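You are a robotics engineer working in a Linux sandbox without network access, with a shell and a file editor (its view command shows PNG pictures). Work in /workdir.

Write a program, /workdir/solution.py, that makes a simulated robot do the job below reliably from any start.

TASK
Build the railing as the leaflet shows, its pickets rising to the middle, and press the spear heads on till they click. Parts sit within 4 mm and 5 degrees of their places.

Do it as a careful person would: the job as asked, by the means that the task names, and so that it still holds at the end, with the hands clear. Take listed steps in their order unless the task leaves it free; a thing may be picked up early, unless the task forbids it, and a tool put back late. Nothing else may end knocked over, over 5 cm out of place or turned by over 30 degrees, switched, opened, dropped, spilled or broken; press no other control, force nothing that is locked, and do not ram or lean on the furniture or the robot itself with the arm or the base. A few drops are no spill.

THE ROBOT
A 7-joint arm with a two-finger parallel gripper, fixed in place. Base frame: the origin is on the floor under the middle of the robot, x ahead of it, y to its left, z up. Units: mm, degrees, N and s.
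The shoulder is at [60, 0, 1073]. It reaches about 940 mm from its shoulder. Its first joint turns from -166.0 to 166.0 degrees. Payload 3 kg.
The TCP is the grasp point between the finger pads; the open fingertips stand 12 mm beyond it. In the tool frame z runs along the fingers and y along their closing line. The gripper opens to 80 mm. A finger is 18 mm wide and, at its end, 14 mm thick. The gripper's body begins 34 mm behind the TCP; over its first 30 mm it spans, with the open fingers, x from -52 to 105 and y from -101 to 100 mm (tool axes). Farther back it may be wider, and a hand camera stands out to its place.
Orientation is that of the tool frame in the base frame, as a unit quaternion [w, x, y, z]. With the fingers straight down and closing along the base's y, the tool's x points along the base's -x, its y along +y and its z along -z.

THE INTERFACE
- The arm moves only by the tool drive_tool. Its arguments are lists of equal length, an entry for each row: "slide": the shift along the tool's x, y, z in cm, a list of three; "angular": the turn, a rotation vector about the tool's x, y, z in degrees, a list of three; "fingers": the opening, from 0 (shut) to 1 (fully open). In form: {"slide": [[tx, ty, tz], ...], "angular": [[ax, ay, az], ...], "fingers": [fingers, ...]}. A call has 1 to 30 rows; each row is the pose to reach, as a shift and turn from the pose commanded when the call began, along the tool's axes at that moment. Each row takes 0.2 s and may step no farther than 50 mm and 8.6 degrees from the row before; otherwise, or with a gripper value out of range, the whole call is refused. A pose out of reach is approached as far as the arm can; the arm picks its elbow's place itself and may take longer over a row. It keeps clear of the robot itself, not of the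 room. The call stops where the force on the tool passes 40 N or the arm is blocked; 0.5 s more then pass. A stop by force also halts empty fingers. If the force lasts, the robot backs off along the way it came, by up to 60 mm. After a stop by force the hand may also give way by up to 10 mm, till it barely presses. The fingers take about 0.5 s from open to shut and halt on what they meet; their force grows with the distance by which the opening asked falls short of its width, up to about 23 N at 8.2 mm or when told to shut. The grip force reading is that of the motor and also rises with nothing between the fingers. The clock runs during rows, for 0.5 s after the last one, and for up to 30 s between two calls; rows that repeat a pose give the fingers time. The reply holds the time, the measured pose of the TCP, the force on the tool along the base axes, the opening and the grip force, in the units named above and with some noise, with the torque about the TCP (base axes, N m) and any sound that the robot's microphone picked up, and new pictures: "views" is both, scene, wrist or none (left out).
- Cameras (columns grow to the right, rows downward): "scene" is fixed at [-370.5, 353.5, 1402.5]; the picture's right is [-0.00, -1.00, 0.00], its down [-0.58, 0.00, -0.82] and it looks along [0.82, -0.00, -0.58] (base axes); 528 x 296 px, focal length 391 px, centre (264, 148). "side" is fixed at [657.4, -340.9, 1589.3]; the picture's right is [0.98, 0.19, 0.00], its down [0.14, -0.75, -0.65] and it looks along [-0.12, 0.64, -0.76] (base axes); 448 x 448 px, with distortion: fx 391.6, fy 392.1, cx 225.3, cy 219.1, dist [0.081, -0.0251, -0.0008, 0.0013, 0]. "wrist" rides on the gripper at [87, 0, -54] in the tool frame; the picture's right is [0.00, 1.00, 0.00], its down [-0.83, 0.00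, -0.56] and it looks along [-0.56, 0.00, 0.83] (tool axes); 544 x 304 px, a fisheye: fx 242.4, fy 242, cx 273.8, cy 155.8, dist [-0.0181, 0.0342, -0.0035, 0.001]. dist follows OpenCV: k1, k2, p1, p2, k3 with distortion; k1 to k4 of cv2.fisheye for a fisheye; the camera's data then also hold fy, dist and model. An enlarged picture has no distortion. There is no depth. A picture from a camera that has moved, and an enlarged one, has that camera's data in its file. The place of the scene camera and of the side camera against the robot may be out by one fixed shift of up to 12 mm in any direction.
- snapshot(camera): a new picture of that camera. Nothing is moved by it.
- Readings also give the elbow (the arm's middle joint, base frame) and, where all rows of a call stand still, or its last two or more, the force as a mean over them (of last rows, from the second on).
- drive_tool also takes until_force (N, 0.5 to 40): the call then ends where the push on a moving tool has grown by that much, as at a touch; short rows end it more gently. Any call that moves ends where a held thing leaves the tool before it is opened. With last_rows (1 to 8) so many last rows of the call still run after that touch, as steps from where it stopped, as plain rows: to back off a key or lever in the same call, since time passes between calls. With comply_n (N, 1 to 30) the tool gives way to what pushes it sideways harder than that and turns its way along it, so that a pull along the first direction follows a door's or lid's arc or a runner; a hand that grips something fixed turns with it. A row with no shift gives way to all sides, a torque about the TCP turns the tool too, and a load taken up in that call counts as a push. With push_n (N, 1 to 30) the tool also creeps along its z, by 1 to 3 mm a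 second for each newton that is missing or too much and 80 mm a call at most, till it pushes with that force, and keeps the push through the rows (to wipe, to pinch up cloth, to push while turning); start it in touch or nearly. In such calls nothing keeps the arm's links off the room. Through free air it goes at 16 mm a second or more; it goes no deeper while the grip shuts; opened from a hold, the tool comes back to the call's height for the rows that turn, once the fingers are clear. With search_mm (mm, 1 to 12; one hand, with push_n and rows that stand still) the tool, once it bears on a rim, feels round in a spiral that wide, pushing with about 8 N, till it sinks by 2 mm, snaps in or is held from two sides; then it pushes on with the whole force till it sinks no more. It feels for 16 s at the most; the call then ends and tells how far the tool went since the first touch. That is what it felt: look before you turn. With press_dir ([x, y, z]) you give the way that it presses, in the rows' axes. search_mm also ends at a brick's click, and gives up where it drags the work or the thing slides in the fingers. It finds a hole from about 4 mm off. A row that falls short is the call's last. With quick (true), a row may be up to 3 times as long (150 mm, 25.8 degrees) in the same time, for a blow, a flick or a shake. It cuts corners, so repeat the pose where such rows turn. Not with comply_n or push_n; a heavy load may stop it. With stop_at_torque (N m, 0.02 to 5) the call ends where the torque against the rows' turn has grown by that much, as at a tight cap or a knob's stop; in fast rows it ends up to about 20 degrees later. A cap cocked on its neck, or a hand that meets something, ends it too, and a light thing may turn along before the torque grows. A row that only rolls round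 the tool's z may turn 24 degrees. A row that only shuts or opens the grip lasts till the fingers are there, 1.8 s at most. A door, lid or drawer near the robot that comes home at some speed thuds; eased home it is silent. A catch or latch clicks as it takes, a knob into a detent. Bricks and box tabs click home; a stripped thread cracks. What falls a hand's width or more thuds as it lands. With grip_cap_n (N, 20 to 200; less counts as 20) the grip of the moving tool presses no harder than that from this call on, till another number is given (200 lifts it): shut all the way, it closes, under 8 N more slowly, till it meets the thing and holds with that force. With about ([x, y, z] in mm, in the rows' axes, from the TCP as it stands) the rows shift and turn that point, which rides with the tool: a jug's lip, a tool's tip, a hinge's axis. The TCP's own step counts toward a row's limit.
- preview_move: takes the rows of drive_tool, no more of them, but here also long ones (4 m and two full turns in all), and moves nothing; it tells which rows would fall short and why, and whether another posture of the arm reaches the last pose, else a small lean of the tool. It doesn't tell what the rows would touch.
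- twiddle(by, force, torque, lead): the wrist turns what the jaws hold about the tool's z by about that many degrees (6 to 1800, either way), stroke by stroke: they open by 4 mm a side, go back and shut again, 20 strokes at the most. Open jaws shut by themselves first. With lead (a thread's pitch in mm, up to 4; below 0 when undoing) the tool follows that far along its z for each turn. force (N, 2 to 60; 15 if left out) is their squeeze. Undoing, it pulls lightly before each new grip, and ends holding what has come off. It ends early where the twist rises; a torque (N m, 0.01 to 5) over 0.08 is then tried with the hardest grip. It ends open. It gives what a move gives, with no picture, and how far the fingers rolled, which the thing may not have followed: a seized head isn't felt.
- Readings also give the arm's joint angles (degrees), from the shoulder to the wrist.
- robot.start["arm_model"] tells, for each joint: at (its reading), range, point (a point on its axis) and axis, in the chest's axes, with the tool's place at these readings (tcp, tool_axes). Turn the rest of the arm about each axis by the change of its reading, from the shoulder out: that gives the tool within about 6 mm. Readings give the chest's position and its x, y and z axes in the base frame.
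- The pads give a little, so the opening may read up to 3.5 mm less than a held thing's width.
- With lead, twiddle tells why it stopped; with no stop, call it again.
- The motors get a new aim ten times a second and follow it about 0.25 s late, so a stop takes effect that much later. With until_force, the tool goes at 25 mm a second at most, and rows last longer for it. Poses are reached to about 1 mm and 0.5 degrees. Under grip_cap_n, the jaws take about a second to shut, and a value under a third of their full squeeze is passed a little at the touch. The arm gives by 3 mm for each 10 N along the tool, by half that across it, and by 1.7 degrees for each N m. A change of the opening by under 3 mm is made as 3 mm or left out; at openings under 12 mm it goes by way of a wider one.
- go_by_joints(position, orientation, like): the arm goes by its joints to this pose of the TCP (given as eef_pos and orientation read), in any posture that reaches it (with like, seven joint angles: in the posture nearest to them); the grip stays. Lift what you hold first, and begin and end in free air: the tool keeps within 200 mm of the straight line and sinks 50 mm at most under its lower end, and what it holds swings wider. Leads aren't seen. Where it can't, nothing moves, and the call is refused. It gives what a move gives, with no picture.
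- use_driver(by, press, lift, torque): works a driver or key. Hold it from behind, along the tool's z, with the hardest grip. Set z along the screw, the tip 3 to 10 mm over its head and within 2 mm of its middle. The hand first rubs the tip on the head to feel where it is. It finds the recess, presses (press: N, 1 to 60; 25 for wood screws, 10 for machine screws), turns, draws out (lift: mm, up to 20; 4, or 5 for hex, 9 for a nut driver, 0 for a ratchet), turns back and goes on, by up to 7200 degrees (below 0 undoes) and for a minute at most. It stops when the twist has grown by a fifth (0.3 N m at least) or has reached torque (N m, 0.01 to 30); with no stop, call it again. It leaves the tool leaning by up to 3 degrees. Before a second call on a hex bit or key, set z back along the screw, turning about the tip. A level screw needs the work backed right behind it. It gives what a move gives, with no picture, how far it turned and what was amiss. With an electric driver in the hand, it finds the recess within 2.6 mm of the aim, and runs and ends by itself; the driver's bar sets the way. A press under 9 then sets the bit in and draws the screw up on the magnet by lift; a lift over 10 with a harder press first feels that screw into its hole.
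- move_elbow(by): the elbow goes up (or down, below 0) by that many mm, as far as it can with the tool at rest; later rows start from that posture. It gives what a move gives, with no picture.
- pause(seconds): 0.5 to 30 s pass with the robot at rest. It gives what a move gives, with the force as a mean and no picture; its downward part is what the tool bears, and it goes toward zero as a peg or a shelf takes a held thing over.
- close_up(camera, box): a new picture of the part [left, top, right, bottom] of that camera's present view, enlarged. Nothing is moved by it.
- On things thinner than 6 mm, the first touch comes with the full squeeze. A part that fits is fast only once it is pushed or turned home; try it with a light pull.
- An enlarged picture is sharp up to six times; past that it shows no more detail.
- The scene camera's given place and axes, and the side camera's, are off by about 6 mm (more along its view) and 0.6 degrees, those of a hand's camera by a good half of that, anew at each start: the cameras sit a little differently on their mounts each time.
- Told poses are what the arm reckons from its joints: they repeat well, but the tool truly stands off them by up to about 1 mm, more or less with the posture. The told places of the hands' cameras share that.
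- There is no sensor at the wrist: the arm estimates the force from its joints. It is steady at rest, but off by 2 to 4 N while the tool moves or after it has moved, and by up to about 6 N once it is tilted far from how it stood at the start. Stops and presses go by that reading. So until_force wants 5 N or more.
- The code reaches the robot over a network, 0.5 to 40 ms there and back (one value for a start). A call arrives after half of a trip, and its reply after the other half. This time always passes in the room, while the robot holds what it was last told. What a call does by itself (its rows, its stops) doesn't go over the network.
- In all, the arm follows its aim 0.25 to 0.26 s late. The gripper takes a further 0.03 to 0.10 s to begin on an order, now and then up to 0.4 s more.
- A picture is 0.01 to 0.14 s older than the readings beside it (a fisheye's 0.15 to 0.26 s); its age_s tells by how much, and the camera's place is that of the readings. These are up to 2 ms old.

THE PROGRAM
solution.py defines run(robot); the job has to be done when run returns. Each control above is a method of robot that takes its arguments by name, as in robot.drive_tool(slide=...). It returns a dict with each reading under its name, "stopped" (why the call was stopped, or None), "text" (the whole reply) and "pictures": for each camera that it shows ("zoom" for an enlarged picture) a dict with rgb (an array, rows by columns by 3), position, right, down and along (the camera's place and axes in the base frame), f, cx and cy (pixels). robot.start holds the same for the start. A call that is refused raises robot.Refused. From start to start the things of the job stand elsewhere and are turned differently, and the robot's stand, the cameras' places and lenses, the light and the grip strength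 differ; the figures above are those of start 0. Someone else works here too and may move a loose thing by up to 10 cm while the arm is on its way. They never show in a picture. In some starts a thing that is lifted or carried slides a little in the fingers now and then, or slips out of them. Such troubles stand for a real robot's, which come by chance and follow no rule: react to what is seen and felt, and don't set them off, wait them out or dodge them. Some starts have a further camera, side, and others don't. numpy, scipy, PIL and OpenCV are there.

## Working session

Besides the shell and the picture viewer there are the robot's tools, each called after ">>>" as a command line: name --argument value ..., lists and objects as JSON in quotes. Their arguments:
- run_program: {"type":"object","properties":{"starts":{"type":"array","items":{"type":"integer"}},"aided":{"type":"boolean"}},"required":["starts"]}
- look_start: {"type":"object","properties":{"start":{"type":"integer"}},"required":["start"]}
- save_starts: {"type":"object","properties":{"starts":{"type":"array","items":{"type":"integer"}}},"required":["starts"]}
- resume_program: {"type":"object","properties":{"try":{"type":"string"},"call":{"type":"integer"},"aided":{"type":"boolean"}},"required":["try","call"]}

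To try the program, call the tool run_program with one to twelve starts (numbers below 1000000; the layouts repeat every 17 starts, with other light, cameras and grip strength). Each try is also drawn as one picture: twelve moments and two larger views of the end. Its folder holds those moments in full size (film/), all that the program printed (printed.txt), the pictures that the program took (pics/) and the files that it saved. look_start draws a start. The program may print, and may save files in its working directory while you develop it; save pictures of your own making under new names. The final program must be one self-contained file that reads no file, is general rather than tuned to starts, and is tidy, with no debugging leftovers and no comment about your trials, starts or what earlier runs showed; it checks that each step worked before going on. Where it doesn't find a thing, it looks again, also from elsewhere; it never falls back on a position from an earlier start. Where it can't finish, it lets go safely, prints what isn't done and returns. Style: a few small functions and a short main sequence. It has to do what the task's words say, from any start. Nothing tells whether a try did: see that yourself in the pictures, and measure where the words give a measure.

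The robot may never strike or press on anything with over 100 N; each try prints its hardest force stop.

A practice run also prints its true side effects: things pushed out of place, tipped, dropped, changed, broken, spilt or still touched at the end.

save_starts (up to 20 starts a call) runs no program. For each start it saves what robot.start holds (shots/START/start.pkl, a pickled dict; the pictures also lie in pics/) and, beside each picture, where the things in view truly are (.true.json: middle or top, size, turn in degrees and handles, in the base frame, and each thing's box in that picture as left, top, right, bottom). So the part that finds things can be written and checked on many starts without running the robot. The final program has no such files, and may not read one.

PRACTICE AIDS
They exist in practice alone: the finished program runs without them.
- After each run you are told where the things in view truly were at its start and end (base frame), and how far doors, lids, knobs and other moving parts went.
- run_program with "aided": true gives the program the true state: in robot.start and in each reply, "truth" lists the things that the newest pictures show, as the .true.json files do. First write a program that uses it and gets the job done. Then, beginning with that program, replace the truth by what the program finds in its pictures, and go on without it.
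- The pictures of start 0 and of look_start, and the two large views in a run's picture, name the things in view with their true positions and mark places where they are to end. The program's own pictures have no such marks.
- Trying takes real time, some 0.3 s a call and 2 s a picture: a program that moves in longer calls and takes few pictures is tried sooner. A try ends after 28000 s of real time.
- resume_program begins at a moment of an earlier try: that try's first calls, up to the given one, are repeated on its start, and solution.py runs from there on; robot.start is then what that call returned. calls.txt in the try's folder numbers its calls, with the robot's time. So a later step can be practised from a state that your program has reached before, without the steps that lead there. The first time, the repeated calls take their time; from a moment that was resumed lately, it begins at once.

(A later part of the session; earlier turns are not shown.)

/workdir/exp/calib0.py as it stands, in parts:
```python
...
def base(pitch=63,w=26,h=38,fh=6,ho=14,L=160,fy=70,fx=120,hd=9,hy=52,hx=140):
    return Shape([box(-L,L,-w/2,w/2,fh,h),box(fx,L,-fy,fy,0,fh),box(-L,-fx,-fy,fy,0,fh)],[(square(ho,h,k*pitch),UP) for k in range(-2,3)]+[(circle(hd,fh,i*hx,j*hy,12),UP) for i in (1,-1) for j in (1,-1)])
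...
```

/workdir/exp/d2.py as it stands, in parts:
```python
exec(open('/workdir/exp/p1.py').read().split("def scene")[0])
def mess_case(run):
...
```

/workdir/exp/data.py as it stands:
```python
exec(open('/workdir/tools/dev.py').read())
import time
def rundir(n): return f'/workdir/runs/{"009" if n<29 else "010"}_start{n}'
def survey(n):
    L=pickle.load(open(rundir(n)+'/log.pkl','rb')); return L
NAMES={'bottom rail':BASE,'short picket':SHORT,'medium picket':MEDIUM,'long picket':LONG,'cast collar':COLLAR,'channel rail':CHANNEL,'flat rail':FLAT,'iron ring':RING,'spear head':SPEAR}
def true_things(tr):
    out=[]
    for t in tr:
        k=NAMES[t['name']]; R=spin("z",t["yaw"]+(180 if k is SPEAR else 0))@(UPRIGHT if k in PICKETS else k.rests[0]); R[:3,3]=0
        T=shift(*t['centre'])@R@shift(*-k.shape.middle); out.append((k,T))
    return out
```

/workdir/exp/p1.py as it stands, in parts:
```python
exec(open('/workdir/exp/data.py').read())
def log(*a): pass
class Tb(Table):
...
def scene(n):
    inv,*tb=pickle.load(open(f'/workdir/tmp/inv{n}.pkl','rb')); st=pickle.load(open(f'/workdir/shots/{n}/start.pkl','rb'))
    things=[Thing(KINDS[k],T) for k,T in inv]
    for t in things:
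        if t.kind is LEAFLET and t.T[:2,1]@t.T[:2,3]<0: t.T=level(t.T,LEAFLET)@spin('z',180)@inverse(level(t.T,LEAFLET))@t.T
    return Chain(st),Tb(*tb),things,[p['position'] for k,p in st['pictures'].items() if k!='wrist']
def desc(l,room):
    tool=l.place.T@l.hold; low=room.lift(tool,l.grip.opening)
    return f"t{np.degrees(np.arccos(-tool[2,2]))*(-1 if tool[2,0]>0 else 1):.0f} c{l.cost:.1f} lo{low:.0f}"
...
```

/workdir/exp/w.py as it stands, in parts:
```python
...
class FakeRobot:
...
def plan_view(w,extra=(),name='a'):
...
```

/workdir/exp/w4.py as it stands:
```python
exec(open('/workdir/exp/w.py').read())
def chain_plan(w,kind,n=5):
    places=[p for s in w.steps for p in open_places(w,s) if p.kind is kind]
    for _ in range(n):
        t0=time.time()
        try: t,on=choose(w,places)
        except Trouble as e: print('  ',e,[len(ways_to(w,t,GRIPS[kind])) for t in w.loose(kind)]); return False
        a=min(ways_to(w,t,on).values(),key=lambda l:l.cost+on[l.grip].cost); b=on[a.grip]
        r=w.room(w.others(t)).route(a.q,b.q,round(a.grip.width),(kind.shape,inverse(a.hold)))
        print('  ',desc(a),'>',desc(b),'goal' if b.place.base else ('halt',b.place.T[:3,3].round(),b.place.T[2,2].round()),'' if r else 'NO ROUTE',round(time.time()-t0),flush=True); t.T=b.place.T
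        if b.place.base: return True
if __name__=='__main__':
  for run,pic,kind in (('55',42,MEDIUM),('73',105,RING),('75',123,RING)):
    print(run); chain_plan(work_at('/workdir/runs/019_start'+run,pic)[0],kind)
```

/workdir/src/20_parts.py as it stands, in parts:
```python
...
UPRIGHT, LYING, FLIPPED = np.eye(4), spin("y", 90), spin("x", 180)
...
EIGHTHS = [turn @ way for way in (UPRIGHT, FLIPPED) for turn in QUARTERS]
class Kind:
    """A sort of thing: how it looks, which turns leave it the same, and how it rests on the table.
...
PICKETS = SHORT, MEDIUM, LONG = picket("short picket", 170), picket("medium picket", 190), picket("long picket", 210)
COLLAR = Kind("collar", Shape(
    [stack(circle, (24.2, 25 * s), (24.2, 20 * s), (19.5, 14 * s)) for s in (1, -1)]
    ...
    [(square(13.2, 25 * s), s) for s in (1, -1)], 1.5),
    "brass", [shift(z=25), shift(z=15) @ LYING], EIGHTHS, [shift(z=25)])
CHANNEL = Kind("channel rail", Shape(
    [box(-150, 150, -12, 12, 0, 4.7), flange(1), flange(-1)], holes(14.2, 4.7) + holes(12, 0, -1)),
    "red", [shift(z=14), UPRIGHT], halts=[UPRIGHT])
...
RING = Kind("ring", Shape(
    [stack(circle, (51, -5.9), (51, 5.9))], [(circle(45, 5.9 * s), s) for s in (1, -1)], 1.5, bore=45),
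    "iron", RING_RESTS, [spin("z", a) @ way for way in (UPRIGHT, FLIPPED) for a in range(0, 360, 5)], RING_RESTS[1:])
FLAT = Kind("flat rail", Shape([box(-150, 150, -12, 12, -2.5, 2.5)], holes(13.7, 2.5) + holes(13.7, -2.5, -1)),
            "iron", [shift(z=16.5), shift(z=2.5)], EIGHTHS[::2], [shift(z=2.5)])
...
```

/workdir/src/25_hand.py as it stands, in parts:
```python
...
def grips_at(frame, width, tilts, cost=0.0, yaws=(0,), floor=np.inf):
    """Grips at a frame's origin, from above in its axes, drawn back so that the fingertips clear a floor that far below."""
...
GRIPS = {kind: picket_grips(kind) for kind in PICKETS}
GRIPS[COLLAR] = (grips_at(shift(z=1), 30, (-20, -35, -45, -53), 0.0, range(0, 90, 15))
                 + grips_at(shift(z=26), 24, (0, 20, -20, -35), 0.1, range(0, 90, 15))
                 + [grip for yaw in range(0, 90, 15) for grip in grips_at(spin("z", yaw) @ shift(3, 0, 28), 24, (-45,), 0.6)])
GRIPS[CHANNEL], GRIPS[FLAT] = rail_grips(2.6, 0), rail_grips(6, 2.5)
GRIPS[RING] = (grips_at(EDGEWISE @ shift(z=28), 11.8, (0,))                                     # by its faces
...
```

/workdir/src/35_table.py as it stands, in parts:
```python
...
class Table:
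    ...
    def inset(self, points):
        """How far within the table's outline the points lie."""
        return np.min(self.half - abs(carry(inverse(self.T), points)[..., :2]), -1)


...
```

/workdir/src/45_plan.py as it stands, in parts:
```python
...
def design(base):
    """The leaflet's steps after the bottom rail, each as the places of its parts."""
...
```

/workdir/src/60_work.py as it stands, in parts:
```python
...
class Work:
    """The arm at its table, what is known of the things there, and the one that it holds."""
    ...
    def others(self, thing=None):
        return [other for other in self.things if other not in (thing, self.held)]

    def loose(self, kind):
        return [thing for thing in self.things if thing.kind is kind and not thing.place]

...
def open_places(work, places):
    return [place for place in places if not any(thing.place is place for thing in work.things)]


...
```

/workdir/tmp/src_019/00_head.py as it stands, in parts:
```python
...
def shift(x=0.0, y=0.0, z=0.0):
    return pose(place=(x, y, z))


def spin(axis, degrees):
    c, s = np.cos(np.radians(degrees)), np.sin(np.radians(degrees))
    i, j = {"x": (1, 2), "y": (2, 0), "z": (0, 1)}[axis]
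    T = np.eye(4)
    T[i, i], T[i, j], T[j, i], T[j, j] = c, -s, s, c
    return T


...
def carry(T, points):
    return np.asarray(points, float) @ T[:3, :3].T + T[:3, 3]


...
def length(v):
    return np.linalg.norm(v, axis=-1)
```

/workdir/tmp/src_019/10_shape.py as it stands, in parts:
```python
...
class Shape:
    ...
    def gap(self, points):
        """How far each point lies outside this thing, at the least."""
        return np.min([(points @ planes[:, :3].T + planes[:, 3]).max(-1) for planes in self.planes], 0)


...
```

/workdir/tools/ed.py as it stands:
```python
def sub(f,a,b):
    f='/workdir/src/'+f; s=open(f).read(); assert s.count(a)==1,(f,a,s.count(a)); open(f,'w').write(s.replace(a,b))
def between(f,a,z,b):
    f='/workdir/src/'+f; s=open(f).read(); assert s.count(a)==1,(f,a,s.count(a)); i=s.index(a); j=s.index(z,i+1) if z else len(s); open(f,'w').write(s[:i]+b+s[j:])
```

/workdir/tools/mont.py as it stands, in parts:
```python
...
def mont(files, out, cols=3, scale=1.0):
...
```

```bash
cd /workdir && export OMP_NUM_THREADS=1 OPENBLAS_NUM_THREADS=1 && cat > exp/w5.py <<'E'
exec(open('/workdir/exp/w4.py').read().split("if __name__")[0])
exec(open('/workdir/exp/p1.py').read().split("def desc")[0].split('\n',1)[1].replace('def log(*a): pass',''))
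def staged(n,step,rng):
    """work with the steps before `step` built, and all but one of that step"""
    chain,tb,things,poles=scene(n); w=Work(FakeRobot(n)); w.table,w.things,w.base=tb,things,things[0]; w.steps=design(w.base)
    k=rng.integers(len(w.steps[step]))
    for p in [p for s in w.steps[:step] for p in s]+sorted(w.steps[step],key=lambda p:-length(p.T[:2,3]-chain.shoulder[:2]))[:k]:
        t=w.loose(p.kind)[0]; t.T,t.place=p.T,p
    left=open_places(w,w.steps[step]); kind=left[rng.integers(len(left))].kind
    if step==3:  # the other rings go first
        for p in left[1:]: t=w.loose(RING)[0]; t.T,t.place=p.T,p
    return w,w.loose(kind)[0]
rng=np.random.default_rng(int(sys.argv[2])); step=int(sys.argv[1]); good=0
for trial in range(int(sys.argv[3])):
    n=rng.integers(17); w,t=staged(n,step,rng); kind=t.kind; rest=kind.rests[-1]; o=t.middle
    for _ in range(999):
        c=o+(w.base.middle-o)*rng.uniform(0,.6)+rng.normal(size=3)*60; c[2]=w.table.centre[2]
        T=shift(*c)@spin('z',rng.uniform(0,360))@shift(*-carry(rest,kind.shape.middle)[:2])@rest; sk=carry(T,kind.shape.skin)
        if w.table.inset(sk).min()>0 and all(s.gap(carry(inverse(U),sk)).min()>0 for s,U in w.others(t)): break
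    t.T=T
    # only this one is to be fetched
    keep=w.loose; w.loose=lambda k:[t] if k is kind else []
    if step in(0,1):
        for u in keep(kind):
            if u is not t: w.things.remove(u)
    print(n,kind.name,c.round()); ok=chain_plan(w,kind); good+=bool(ok)
    if not ok: plan_view(w,[tuple(t)],f'fail{step}_{trial}')
print('good',good)
E
rm -f tmp/fail*; (timeout 560 python exp/w5.py 1 0 12 > tmp/o1.txt &  timeout 560 python exp/w5.py 0 0 16 > tmp/o2.txt;  wait; cat tmp/o1.txt tmp/o2.txt)
```

```text
14 collar [253. 701. 740.]
   no collar is in sight and within reach [0]
4 collar [134. 485. 739.]
   no collar is in sight and within reach [0]
12 collar [278. 532. 739.]
   no collar is in sight and within reach [0]
8 collar [182. 653. 740.]
   no collar is in sight and within reach [0]
0 collar [479. 427. 740.]
   no collar is in sight and within reach [0]
14 collar [327. 711. 740.]
   no collar is in sight and within reach [0]
12 collar [445. 669. 739.]
   no collar is in sight and within reach [0]
6 collar [179. 563. 740.]
   no collar is in sight and within reach [0]
14 collar [229. 694. 740.]
   no collar is in sight and within reach [0]
13 collar [225. 773. 739.]
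   no collar is in sight and within reach [0]
10 collar [662. 130. 739.]
   no collar is in sight and within reach [0]
10 collar [636. 307. 739.]
   no collar is in sight and within reach [0]
good 0
14 medium picket [271. 534. 740.]
   g32 t0 c2.8 > g32 t0 c7.9 ('halt', array([426., 454., 745.]), np.float64(0.0))  7
   g14 t0 c1.6 > g14 t-90 c1.7 goal  2
4 long picket [247. 586. 739.]
   no long picket is in sight and within reach [0]
9 medium picket [534. 417. 739.]
   g14 t0 c2.4 > g14 t-90 c4.0 ('halt', array([ 450., -352.,  739.]), np.float64(1.0))  5
   g0 t0 c0.1 > g0 t-0 c0.1 goal  2
8 medium picket [413. 746. 740.]
   no medium picket is in sight and within reach [0]
4 long picket [ 60. 771. 739.]
   g14 t0 c1.9 > g14 t-90 c1.8 goal  2
10 long picket [601. 300. 739.]
   g14 t0 c2.0 > g14 t-90 c3.8 ('halt', array([ 553., -425.,  739.]), np.float64(1.0))  7
   g0 t0 c0.0 > g0 t-0 c0.1 goal  2
1 long picket [371. 510. 740.]
   g24 t0 c2.8 > g24 t-90 c4.8 ('halt', array([637.,  70., 740.]), np.float64(1.0))  6
   g0 t0 c0.1 > g0 t0 c0.1 goal  2
8 short picket [297. 651. 740.]
   no short picket is in sight and within reach [0]
0 medium picket [295. 730. 740.]
   g11 t-28 c1.9 > g11 t62 c2.0 goal  2
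2 medium picket [436. 602. 738.]
   g15 t0 c1.6 > g15 t90 c1.8 goal  2
15 medium picket [692. 231. 741.]
   g21 t0 c2.7 > g21 t90 c5.0 ('halt', array([500., 453., 741.]), np.float64(1.0))  5
   g0 t0 c0.2 > g0 t-0 c0.1 goal  2
5 medium picket [404. 704. 739.]
   no medium picket is in sight and within reach [0]
7 medium picket [501. 669. 739.]
   g10 t-28 c2.4 > g10 t-28 c9.2 ('halt', array([692., -84., 744.]), np.float64(0.0))  7
   g19 t-25 c2.8 > g19 t65 c3.9 goal  2
8 short picket [296. 678. 740.]
   g19 t-25 c3.2 > g19 t65 c2.7 goal  2
6 long picket [458. 834. 740.]
   no long picket is in sight and within reach [0]
9 short picket [633. 461. 739.]
   no short picket is in sight and within reach [0]
good 10
```

```bash
cd /workdir && rm -f tmp/a.png; python -c "
import cv2,glob,sys
sys.path.insert(0,'tools'); from mont import mont
mont([cv2.resize(cv2.imread(f),(540,540),interpolation=cv2.INTER_AREA) for f in sorted(glob.glob('tmp/fail0_*'))],'tmp/a.png',3)"
```

```text
(no output)
```

View /workdir/tmp/a.png

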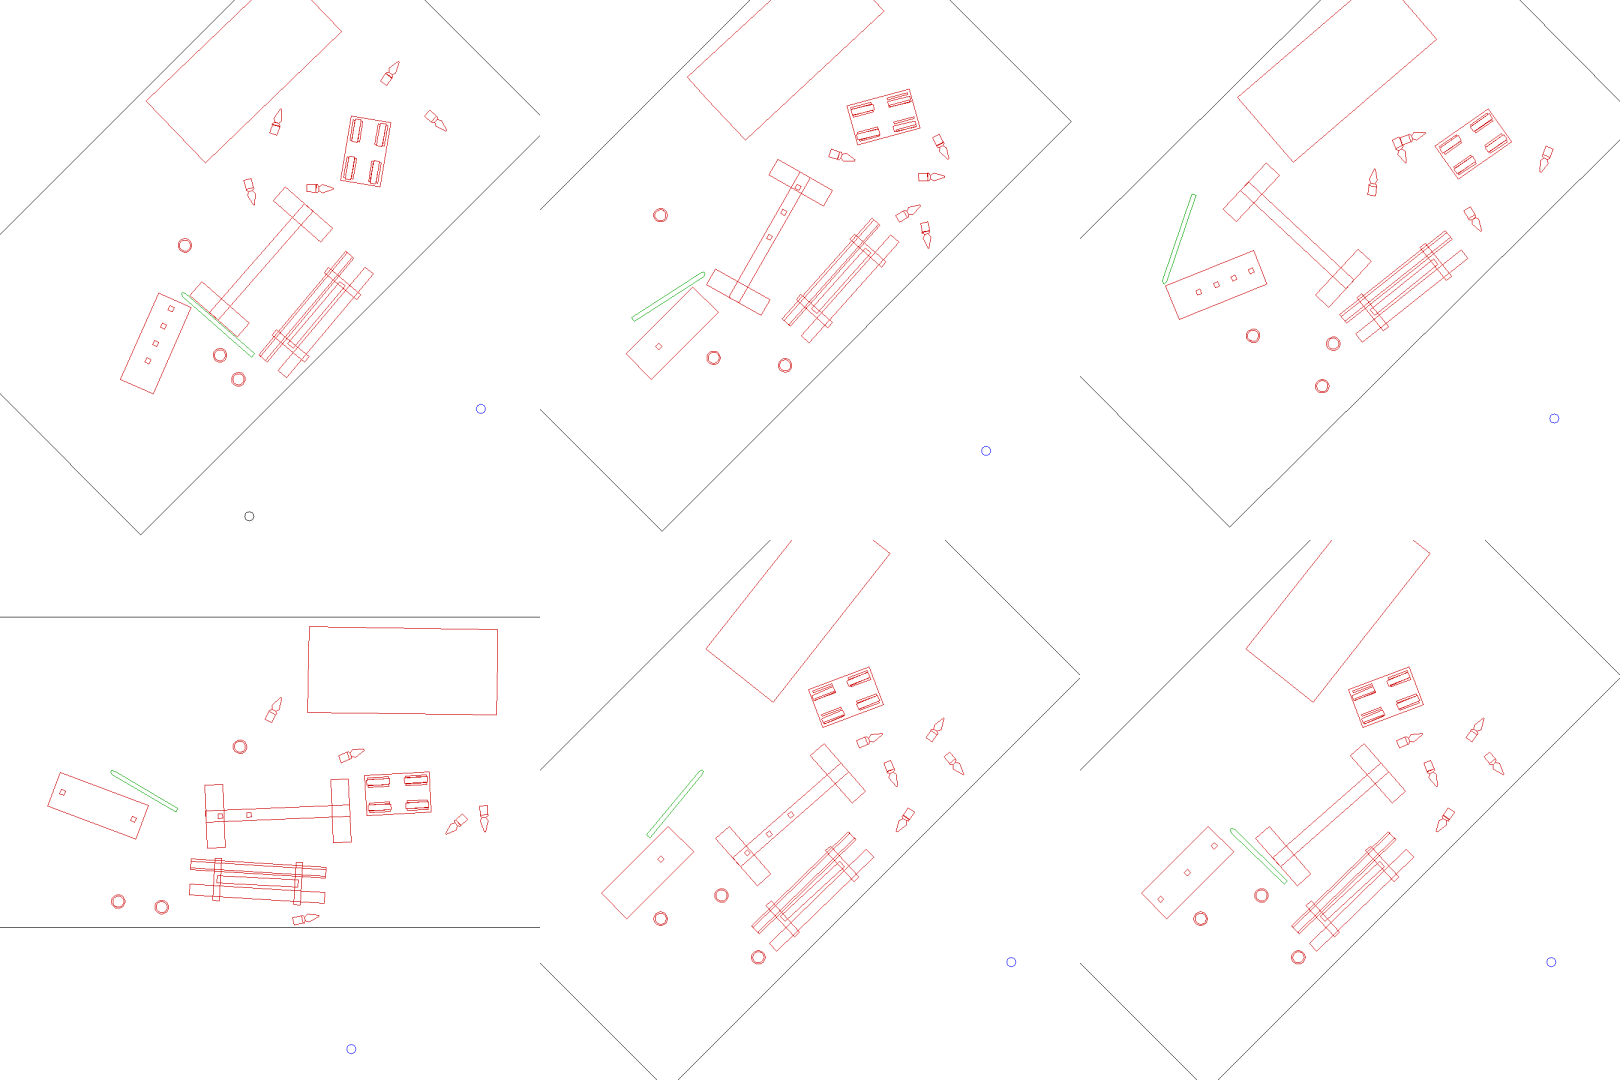

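```bash
cd /workdir && export OMP_NUM_THREADS=1 OPENBLAS_NUM_THREADS=1 && python - <<'E' && bash tools/build.sh
exec(open('/workdir/tools/ed.py').read())
between('25_hand.py','GRIPS[COLLAR] = (','GRIPS[CHANNEL], GRIPS[FLAT]','''SIDES = [spin("z", yaw) for yaw in range(0, 90, 15)]        # of a collar
GRIPS[COLLAR] = [grip for side in SIDES for grip in (
    grips_at(side @ shift(z=1), 30, (-20, -35, -45, -53))
    + grips_at(side @ shift(z=26), 24, (0, 20, -20, -35), 0.1)
    + grips_at(side @ shift(3, 0, 28), 24, (-45,), 0.6)
    + grips_at(side @ LYING @ shift(z=3), 30, (30, 15, 0, -20, -40), 1.2)                       # when it lies
    + grips_at(side @ LYING @ shift(z=3), 50, (0, -20, -40), 1.2, (90,)))]                      # by its ends
''')
sub('20_parts.py','''"brass", [shift(z=25), shift(z=15) @ LYING], EIGHTHS, [shift(z=25)])''','''"brass", COLLAR_RESTS, EIGHTHS, COLLAR_RESTS)''')
sub('20_parts.py','''COLLAR = Kind(''','''COLLAR_RESTS = [shift(z=25), shift(z=15) @ LYING]
COLLAR = Kind(''')
E
rm -f tmp/fail*; (timeout 560 python exp/w5.py 1 0 14 > tmp/o1.txt &  timeout 560 python exp/w5.py 3 0 14 > tmp/o2.txt;  wait; cat tmp/o1.txt tmp/o2.txt)
```

```text
1724 solution.py
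14 collar [253. 701. 740.]
   g10 t15 c1.4 > g10 t-75 c1.7 goal  7
4 collar [134. 485. 739.]
   g12 t-20 c1.5 > g12 t70 c2.1 goal  7
12 collar [278. 532. 739.]
   g10 t15 c1.5 > g10 t-75 c2.1 goal  6
8 collar [182. 653. 740.]
   g10 t15 c1.9 > g10 t-75 c2.0 goal  8
0 collar [479. 427. 740.]
   g65 t-45 c1.5 > g65 t-45 c6.4 ('halt', array([ 71., 567., 755.]), np.float64(0.0))  16
   g10 t15 c1.4 > g10 t-75 c1.7 goal  6
14 collar [327. 711. 740.]
   g9 t30 c1.9 > g9 t-60 c5.3 ('halt', array([599.,  33., 765.]), np.float64(1.0))  15
   g22 t20 c0.3 > g22 t20 c1.5 goal  7
12 collar [445. 669. 739.]
   g11 t0 c2.2 > g11 t90 c3.4 goal  7
6 collar [179. 563. 740.]
   g10 t15 c1.4 > g10 t-75 c1.4 goal  6
14 collar [229. 694. 740.]
   g10 t15 c1.4 > g10 t-75 c1.7 goal  7
13 collar [225. 773. 739.]
   g10 t15 c1.5 > g10 t-75 c1.6 goal  6
10 collar [662. 130. 739.]
   no collar is in sight and within reach [0]
10 collar [636. 307. 739.]
   g9 t30 c1.6 > g9 t-60 c1.9 goal  5
1 collar [268. 543. 740.]
   g13 t-40 c1.6 > g13 t50 c3.6 goal  6
7 collar [274. 573. 739.]
   g31 t-15 c1.3 > g31 t-15 c6.3 ('halt', array([624.,  18., 754.]), np.float64(0.0))  14
   g10 t15 c1.4 > g10 t-75 c1.6 goal  5
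good 13
14 ring [505. 306. 740.]
   g12 t31 c0.8 > g12 t-59 c3.2 ('halt', array([617.,  16., 765.]), np.float64(0.0))  30
   g0 t-15 c0.1 > g0 t10 c0.3 goal  2
4 ring [516. 251. 739.]
   g12 t31 c0.8 > g12 t-59 c3.2 ('halt', array([586., 121., 765.]), np.float64(0.0))  31
   g0 t-20 c0.1 > g0 t10 c0.3 goal  2
1 ring [653. 258. 740.]
   g12 t31 c0.8 > g12 t-59 c3.5 ('halt', array([231., 583., 765.]), np.float64(0.0))  31
   g0 t5 c0.1 > g0 t10 c0.6 goal  2
7 ring [783. 287. 739.]
   g11 t-45 c1.0 > g11 t-45 c7.1 ('halt', array([642.,  36., 745.]), np.float64(1.0))  23
   g12 t31 c0.8 > g12 t-59 c3.5 ('halt', array([165., 549., 765.]), np.float64(0.0))  25
   g0 t-10 c0.1 > g0 t-10 c0.6 goal  2
11 ring [741. 475. 739.]
   g12 t31 c0.9 > g12 t-59 c3.3 ('halt', array([244., 564., 765.]), np.float64(0.0))  21
   g0 t-10 c0.1 > g0 t10 c0.3 goal  1
3 ring [657. 408. 739.]
   g12 t31 c0.9 > g12 t-59 c3.2 ('halt', array([607., 112., 765.]), np.float64(0.0))  19
   g0 t-15 c0.1 > g0 t10 c0.3 goal  1
4 ring [672. 342. 739.]
   g12 t31 c0.8 > g12 t-59 c3.2 ('halt', array([586., 121., 765.]), np.float64(0.0))  24
   g0 t-20 c0.1 > g0 t10 c0.3 goal  2
12 ring [627. 297. 739.]
   g10 t-20 c0.9 > g10 t-20 c7.0 ('halt', array([100., 706., 745.]), np.float64(1.0))  16
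   g12 t31 c0.8 > g12 t-59 c3.5 ('halt', array([241., 529., 765.]), np.float64(0.0))  21
   g0 t-5 c0.1 > g0 t10 c0.6 goal  2
16 ring [ 726. -120.  739.]
   no ring is in sight and within reach [0]
10 ring [676. -18. 739.]
   g12 t31 c0.9 > g12 t-59 c3.5 ('halt', array([ 553., -450.,  765.]), np.float64(0.0))  20
   g0 t0 c0.1 > g0 t10 c0.6 goal  1
9 ring [540. -34. 739.]
   g12 t31 c0.9 > g12 t-59 c3.2 ('halt', array([425., 473., 765.]), np.float64(0.0))  20
   g0 t-10 c0.1 > g0 t10 c0.3 goal  1
14 ring [542. 401. 740.]
   g12 t31 c0.8 > g12 t-59 c3.2 ('halt', array([617.,  16., 765.]), np.float64(0.0))  29
   g0 t-15 c0.1 > g0 t10 c0.3 goal  2
1 ring [679. 325. 740.]
   g12 t31 c0.9 > g12 t-59 c3.5 ('halt', array([231., 583., 765.]), np.float64(0.0))  19
   g0 t5 c0.1 > g0 t10 c0.6 goal  1
5 ring [921. 260. 739.]
   no ring is in sight and within reach [0]
good 12
```

```bash
cd /workdir && export OMP_NUM_THREADS=1 OPENBLAS_NUM_THREADS=1 && sed -i 's/rest=kind.rests\[-1\]/rest=kind.rests[-(kind is not SPEAR)]/; s/if step==3:  # the other rings go first/if step in (3,5):/; s/for p in left\[1:\]: t=w.loose(RING)\[0\]/for p in left[1:]: t=w.loose(p.kind)[0]/; s/f.fail{step}_{trial}./f"fail{step}_{sys.argv[2]}_{trial}"/' exp/w5.py; rm -f tmp/fail*; (timeout 560 python exp/w5.py 5 0 20 > tmp/o1.txt &  timeout 560 python exp/w5.py 5 1 20 > tmp/o2.txt;  wait; cat tmp/o1.txt tmp/o2.txt | cut -c1-70 | paste -sd' ' | sed 's/ \([0-9]* spear head\)/\n\1/g; s/  */ /g')
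```

```text
14 spear head [547. 517. 740.] g7 t-19 c0.7 > g7 t70 c0.6 goal 1
4 spear head [520. 188. 739.] g1 t-44 c0.4 > g1 t45 c0.8 goal 1
12 spear head [677. 258. 739.] g13 t11 c0.2 > g13 t11 c3.3 ('halt', array([668., 102., 747.]), np. g3 t-39 c0.3 > g3 t50 c0.8 goal 1
8 spear head [452. 173. 740.] g10 t-1 c0.2 > g10 t-90 c0.1 goal 1
0 spear head [795. 125. 740.] g5 t-29 c0.3 > g5 t60 c0.8 goal 1
12 spear head [818. 190. 739.] g1 t-44 c0.5 > g1 t45 c0.8 goal 1
0 spear head [785. 156. 740.] g11 t1 c0.1 > g11 t90 c0.1 goal 1
14 spear head [609. 594. 740.] no spear head is in sight and within reach [0]
12 spear head [779. 354. 739.] no spear head is in sight and within reach [0]
1 spear head [668. 321. 740.] g17 t-29 c1.1 > g17 t60 c1.3 goal 1
12 spear head [963. 115. 739.] no spear head is in sight and within reach [0]
8 spear head [405. 239. 740.] g10 t-1 c0.3 > g10 t-90 c0.1 goal 1
2 spear head [479. 298. 738.] no spear head is in sight and within reach [0]
13 spear head [609. 360. 739.] g11 t1 c0.3 > g11 t90 c0.1 goal 1
10 spear head [ 796. -146. 739.] no spear head is in sight and within reach [0]
15 spear head [ 546. -182. 741.] g15 t-44 c1.6 > g15 t45 c0.9 goal 1
1 spear head [739. 228. 740.] g33 t-15 c1.2 > g33 t-15 c4.1 ('halt', array([234., 545., 748.]), n g3 t-39 c0.3 > g3 t50 c0.8 goal 1
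4 spear head [708. 87. 739.] g11 t1 c0.1 > g11 t90 c0.1 goal 2
1 spear head [641. 224. 740.] g8 t-11 c0.3 > g8 t-100 c0.9 goal 2
1 spear head [688. 91. 740.] g10 t-1 c0.1 > g10 t-90 c0.6 goal 2 good 15
8 spear head [412. 211. 740.] g10 t-1 c0.3 > g10 t-90 c0.1 goal 1
16 spear head [ 580. -292. 739.] g10 t-1 c0.1 > g10 t-90 c0.1 goal 1
7 spear head [540. 205. 739.] g5 t-29 c0.4 > g5 t60 c1.2 goal 3
5 spear head [644. 235. 739.] g11 t1 c0.1 > g11 t90 c0.3 goal 1
7 spear head [550. 74. 739.] g1 t-44 c0.4 > g1 t45 c0.8 goal 1
13 spear head [616. 408. 739.] g5 t-29 c0.4 > g5 t60 c0.6 goal 1
1 spear head [725. 157. 740.] g3 t-39 c0.4 > g3 t50 c0.8 goal 1
13 spear head [529. 441. 739.] no spear head is in sight and within reach [0]
14 spear head [520. 626. 740.] no spear head is in sight and within reach [0]
7 spear head [581. 273. 739.] g15 t-44 c1.0 > g15 t45 c1.1 goal 2
5 spear head [715. 162. 739.] g11 t1 c0.1 > g11 t90 c0.3 goal 1
14 spear head [527. 611. 740.] no spear head is in sight and within reach [0]
13 spear head [561. 473. 739.] no spear head is in sight and within reach [0]
12 spear head [707. 161. 739.] g11 t1 c0.1 > g11 t90 c0.3 goal 1
5 spear head [694. 275. 739.] g10 t-1 c0.1 > g10 t-90 c0.3 goal 1
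4 spear head [766. 143. 739.] g11 t1 c0.1 > g11 t90 c0.1 goal 1
3 spear head [438. 284. 739.] g10 t-1 c0.3 > g10 t-90 c0.1 goal 2
5 spear head [567. 309. 739.] g3 t-39 c0.4 > g3 t50 c0.8 goal 1
9 spear head [ 503. -204. 739.] g10 t-1 c0.2 > g10 t-90 c0.1 goal 1
2 spear head [557. 297. 738.] g11 t1 c0.1 > g11 t90 c0.1 goal 2 good 16
```

```bash
cd /workdir; ls; wc -l src/*.py; cat tools/build.sh; cat src/06_mode.py; cat src/70_dev.py
```

```text
exp
pics
runs
shots
solution.py
src
start0
tmp
tools
   64 src/00_head.py
   34 src/05_dev.py
    1 src/06_mode.py
   84 src/10_shape.py
   74 src/20_parts.py
   83 src/25_hand.py
  327 src/30_vision.py
  232 src/35_table.py
   81 src/40_chain.py
  183 src/45_plan.py
   87 src/50_arm.py
   17 src/55_survey.py
  439 src/60_work.py
   18 src/70_dev.py
 1724 total
# build.sh [final]
cd /workdir
if [ "$1" = final ]; then cat src/*.py | grep -v '#DEV$' > solution.py; else cat src/*.py > solution.py; fi
python -c "import ast;ast.parse(open('/workdir/solution.py').read())"; python -m pyflakes solution.py 2>/dev/null; wc -l solution.py
MODE = dict(picket=(1, 5), collar=(0.7, 3), rail=(0.7, 2), ring=(1, 3), head=(0.3, 3))  #DEV
DROPS, STREAK = {}, [0, 0]  #DEV
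def too_many(work, trouble):  #DEV
    n = len(work.built()); STREAK[:] = n, (STREAK[1] + 1 if n == STREAK[0] else 1)  #DEV
    return STREAK[1] > 3  #DEV
def plan_drops(work):  #DEV
    rng = DROPS['rng'] = np.random.default_rng(int(work.base.T[:2, 3] @ (1000, 10)) % 100000)  #DEV
    for name, (chance, count) in MODE.items():  #DEV
        DROPS[name] = [0] * rng.integers(count) + [1] if rng.random() < chance else []  #DEV
def inject(work, tool=None, q=None):  #DEV
    if not work.held: return  #DEV
    arm, rng, todo = work.arm, DROPS['rng'], DROPS.get(work.held.kind.name.split()[-1], [])  #DEV
    if q is None: DROPS['now'] = todo.pop(0) if todo else 0  #DEV
    if not DROPS.get('now') or (q is None and rng.random() < (0.8 if work.held.kind in PICKETS else 0.6)): return  #DEV
    DROPS['now'] = 0  #DEV
    if q is None: arm.move(shift(z=rng.uniform(40, max(45, min(100, tool[2, 3] - arm.T[2, 3])))) @ arm.T, step=8)  #DEV
    else: arm.swing(arm.q + (q - arm.q) * rng.uniform(0.05, 0.5))  #DEV
    T = arm.T @ inverse(work.hold); log('INJECT', work.held.kind.name, 'lift' if q is None else 'carry', carry(T, work.held.kind.shape.middle), 'from', work.origin.place.T[:3, 3])  #DEV
    arm.fingers(round(work.width) + 6); arm.robot.pause(seconds=0.5); work.lose(work.held, 'was dropped for a test')  #DEV
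```

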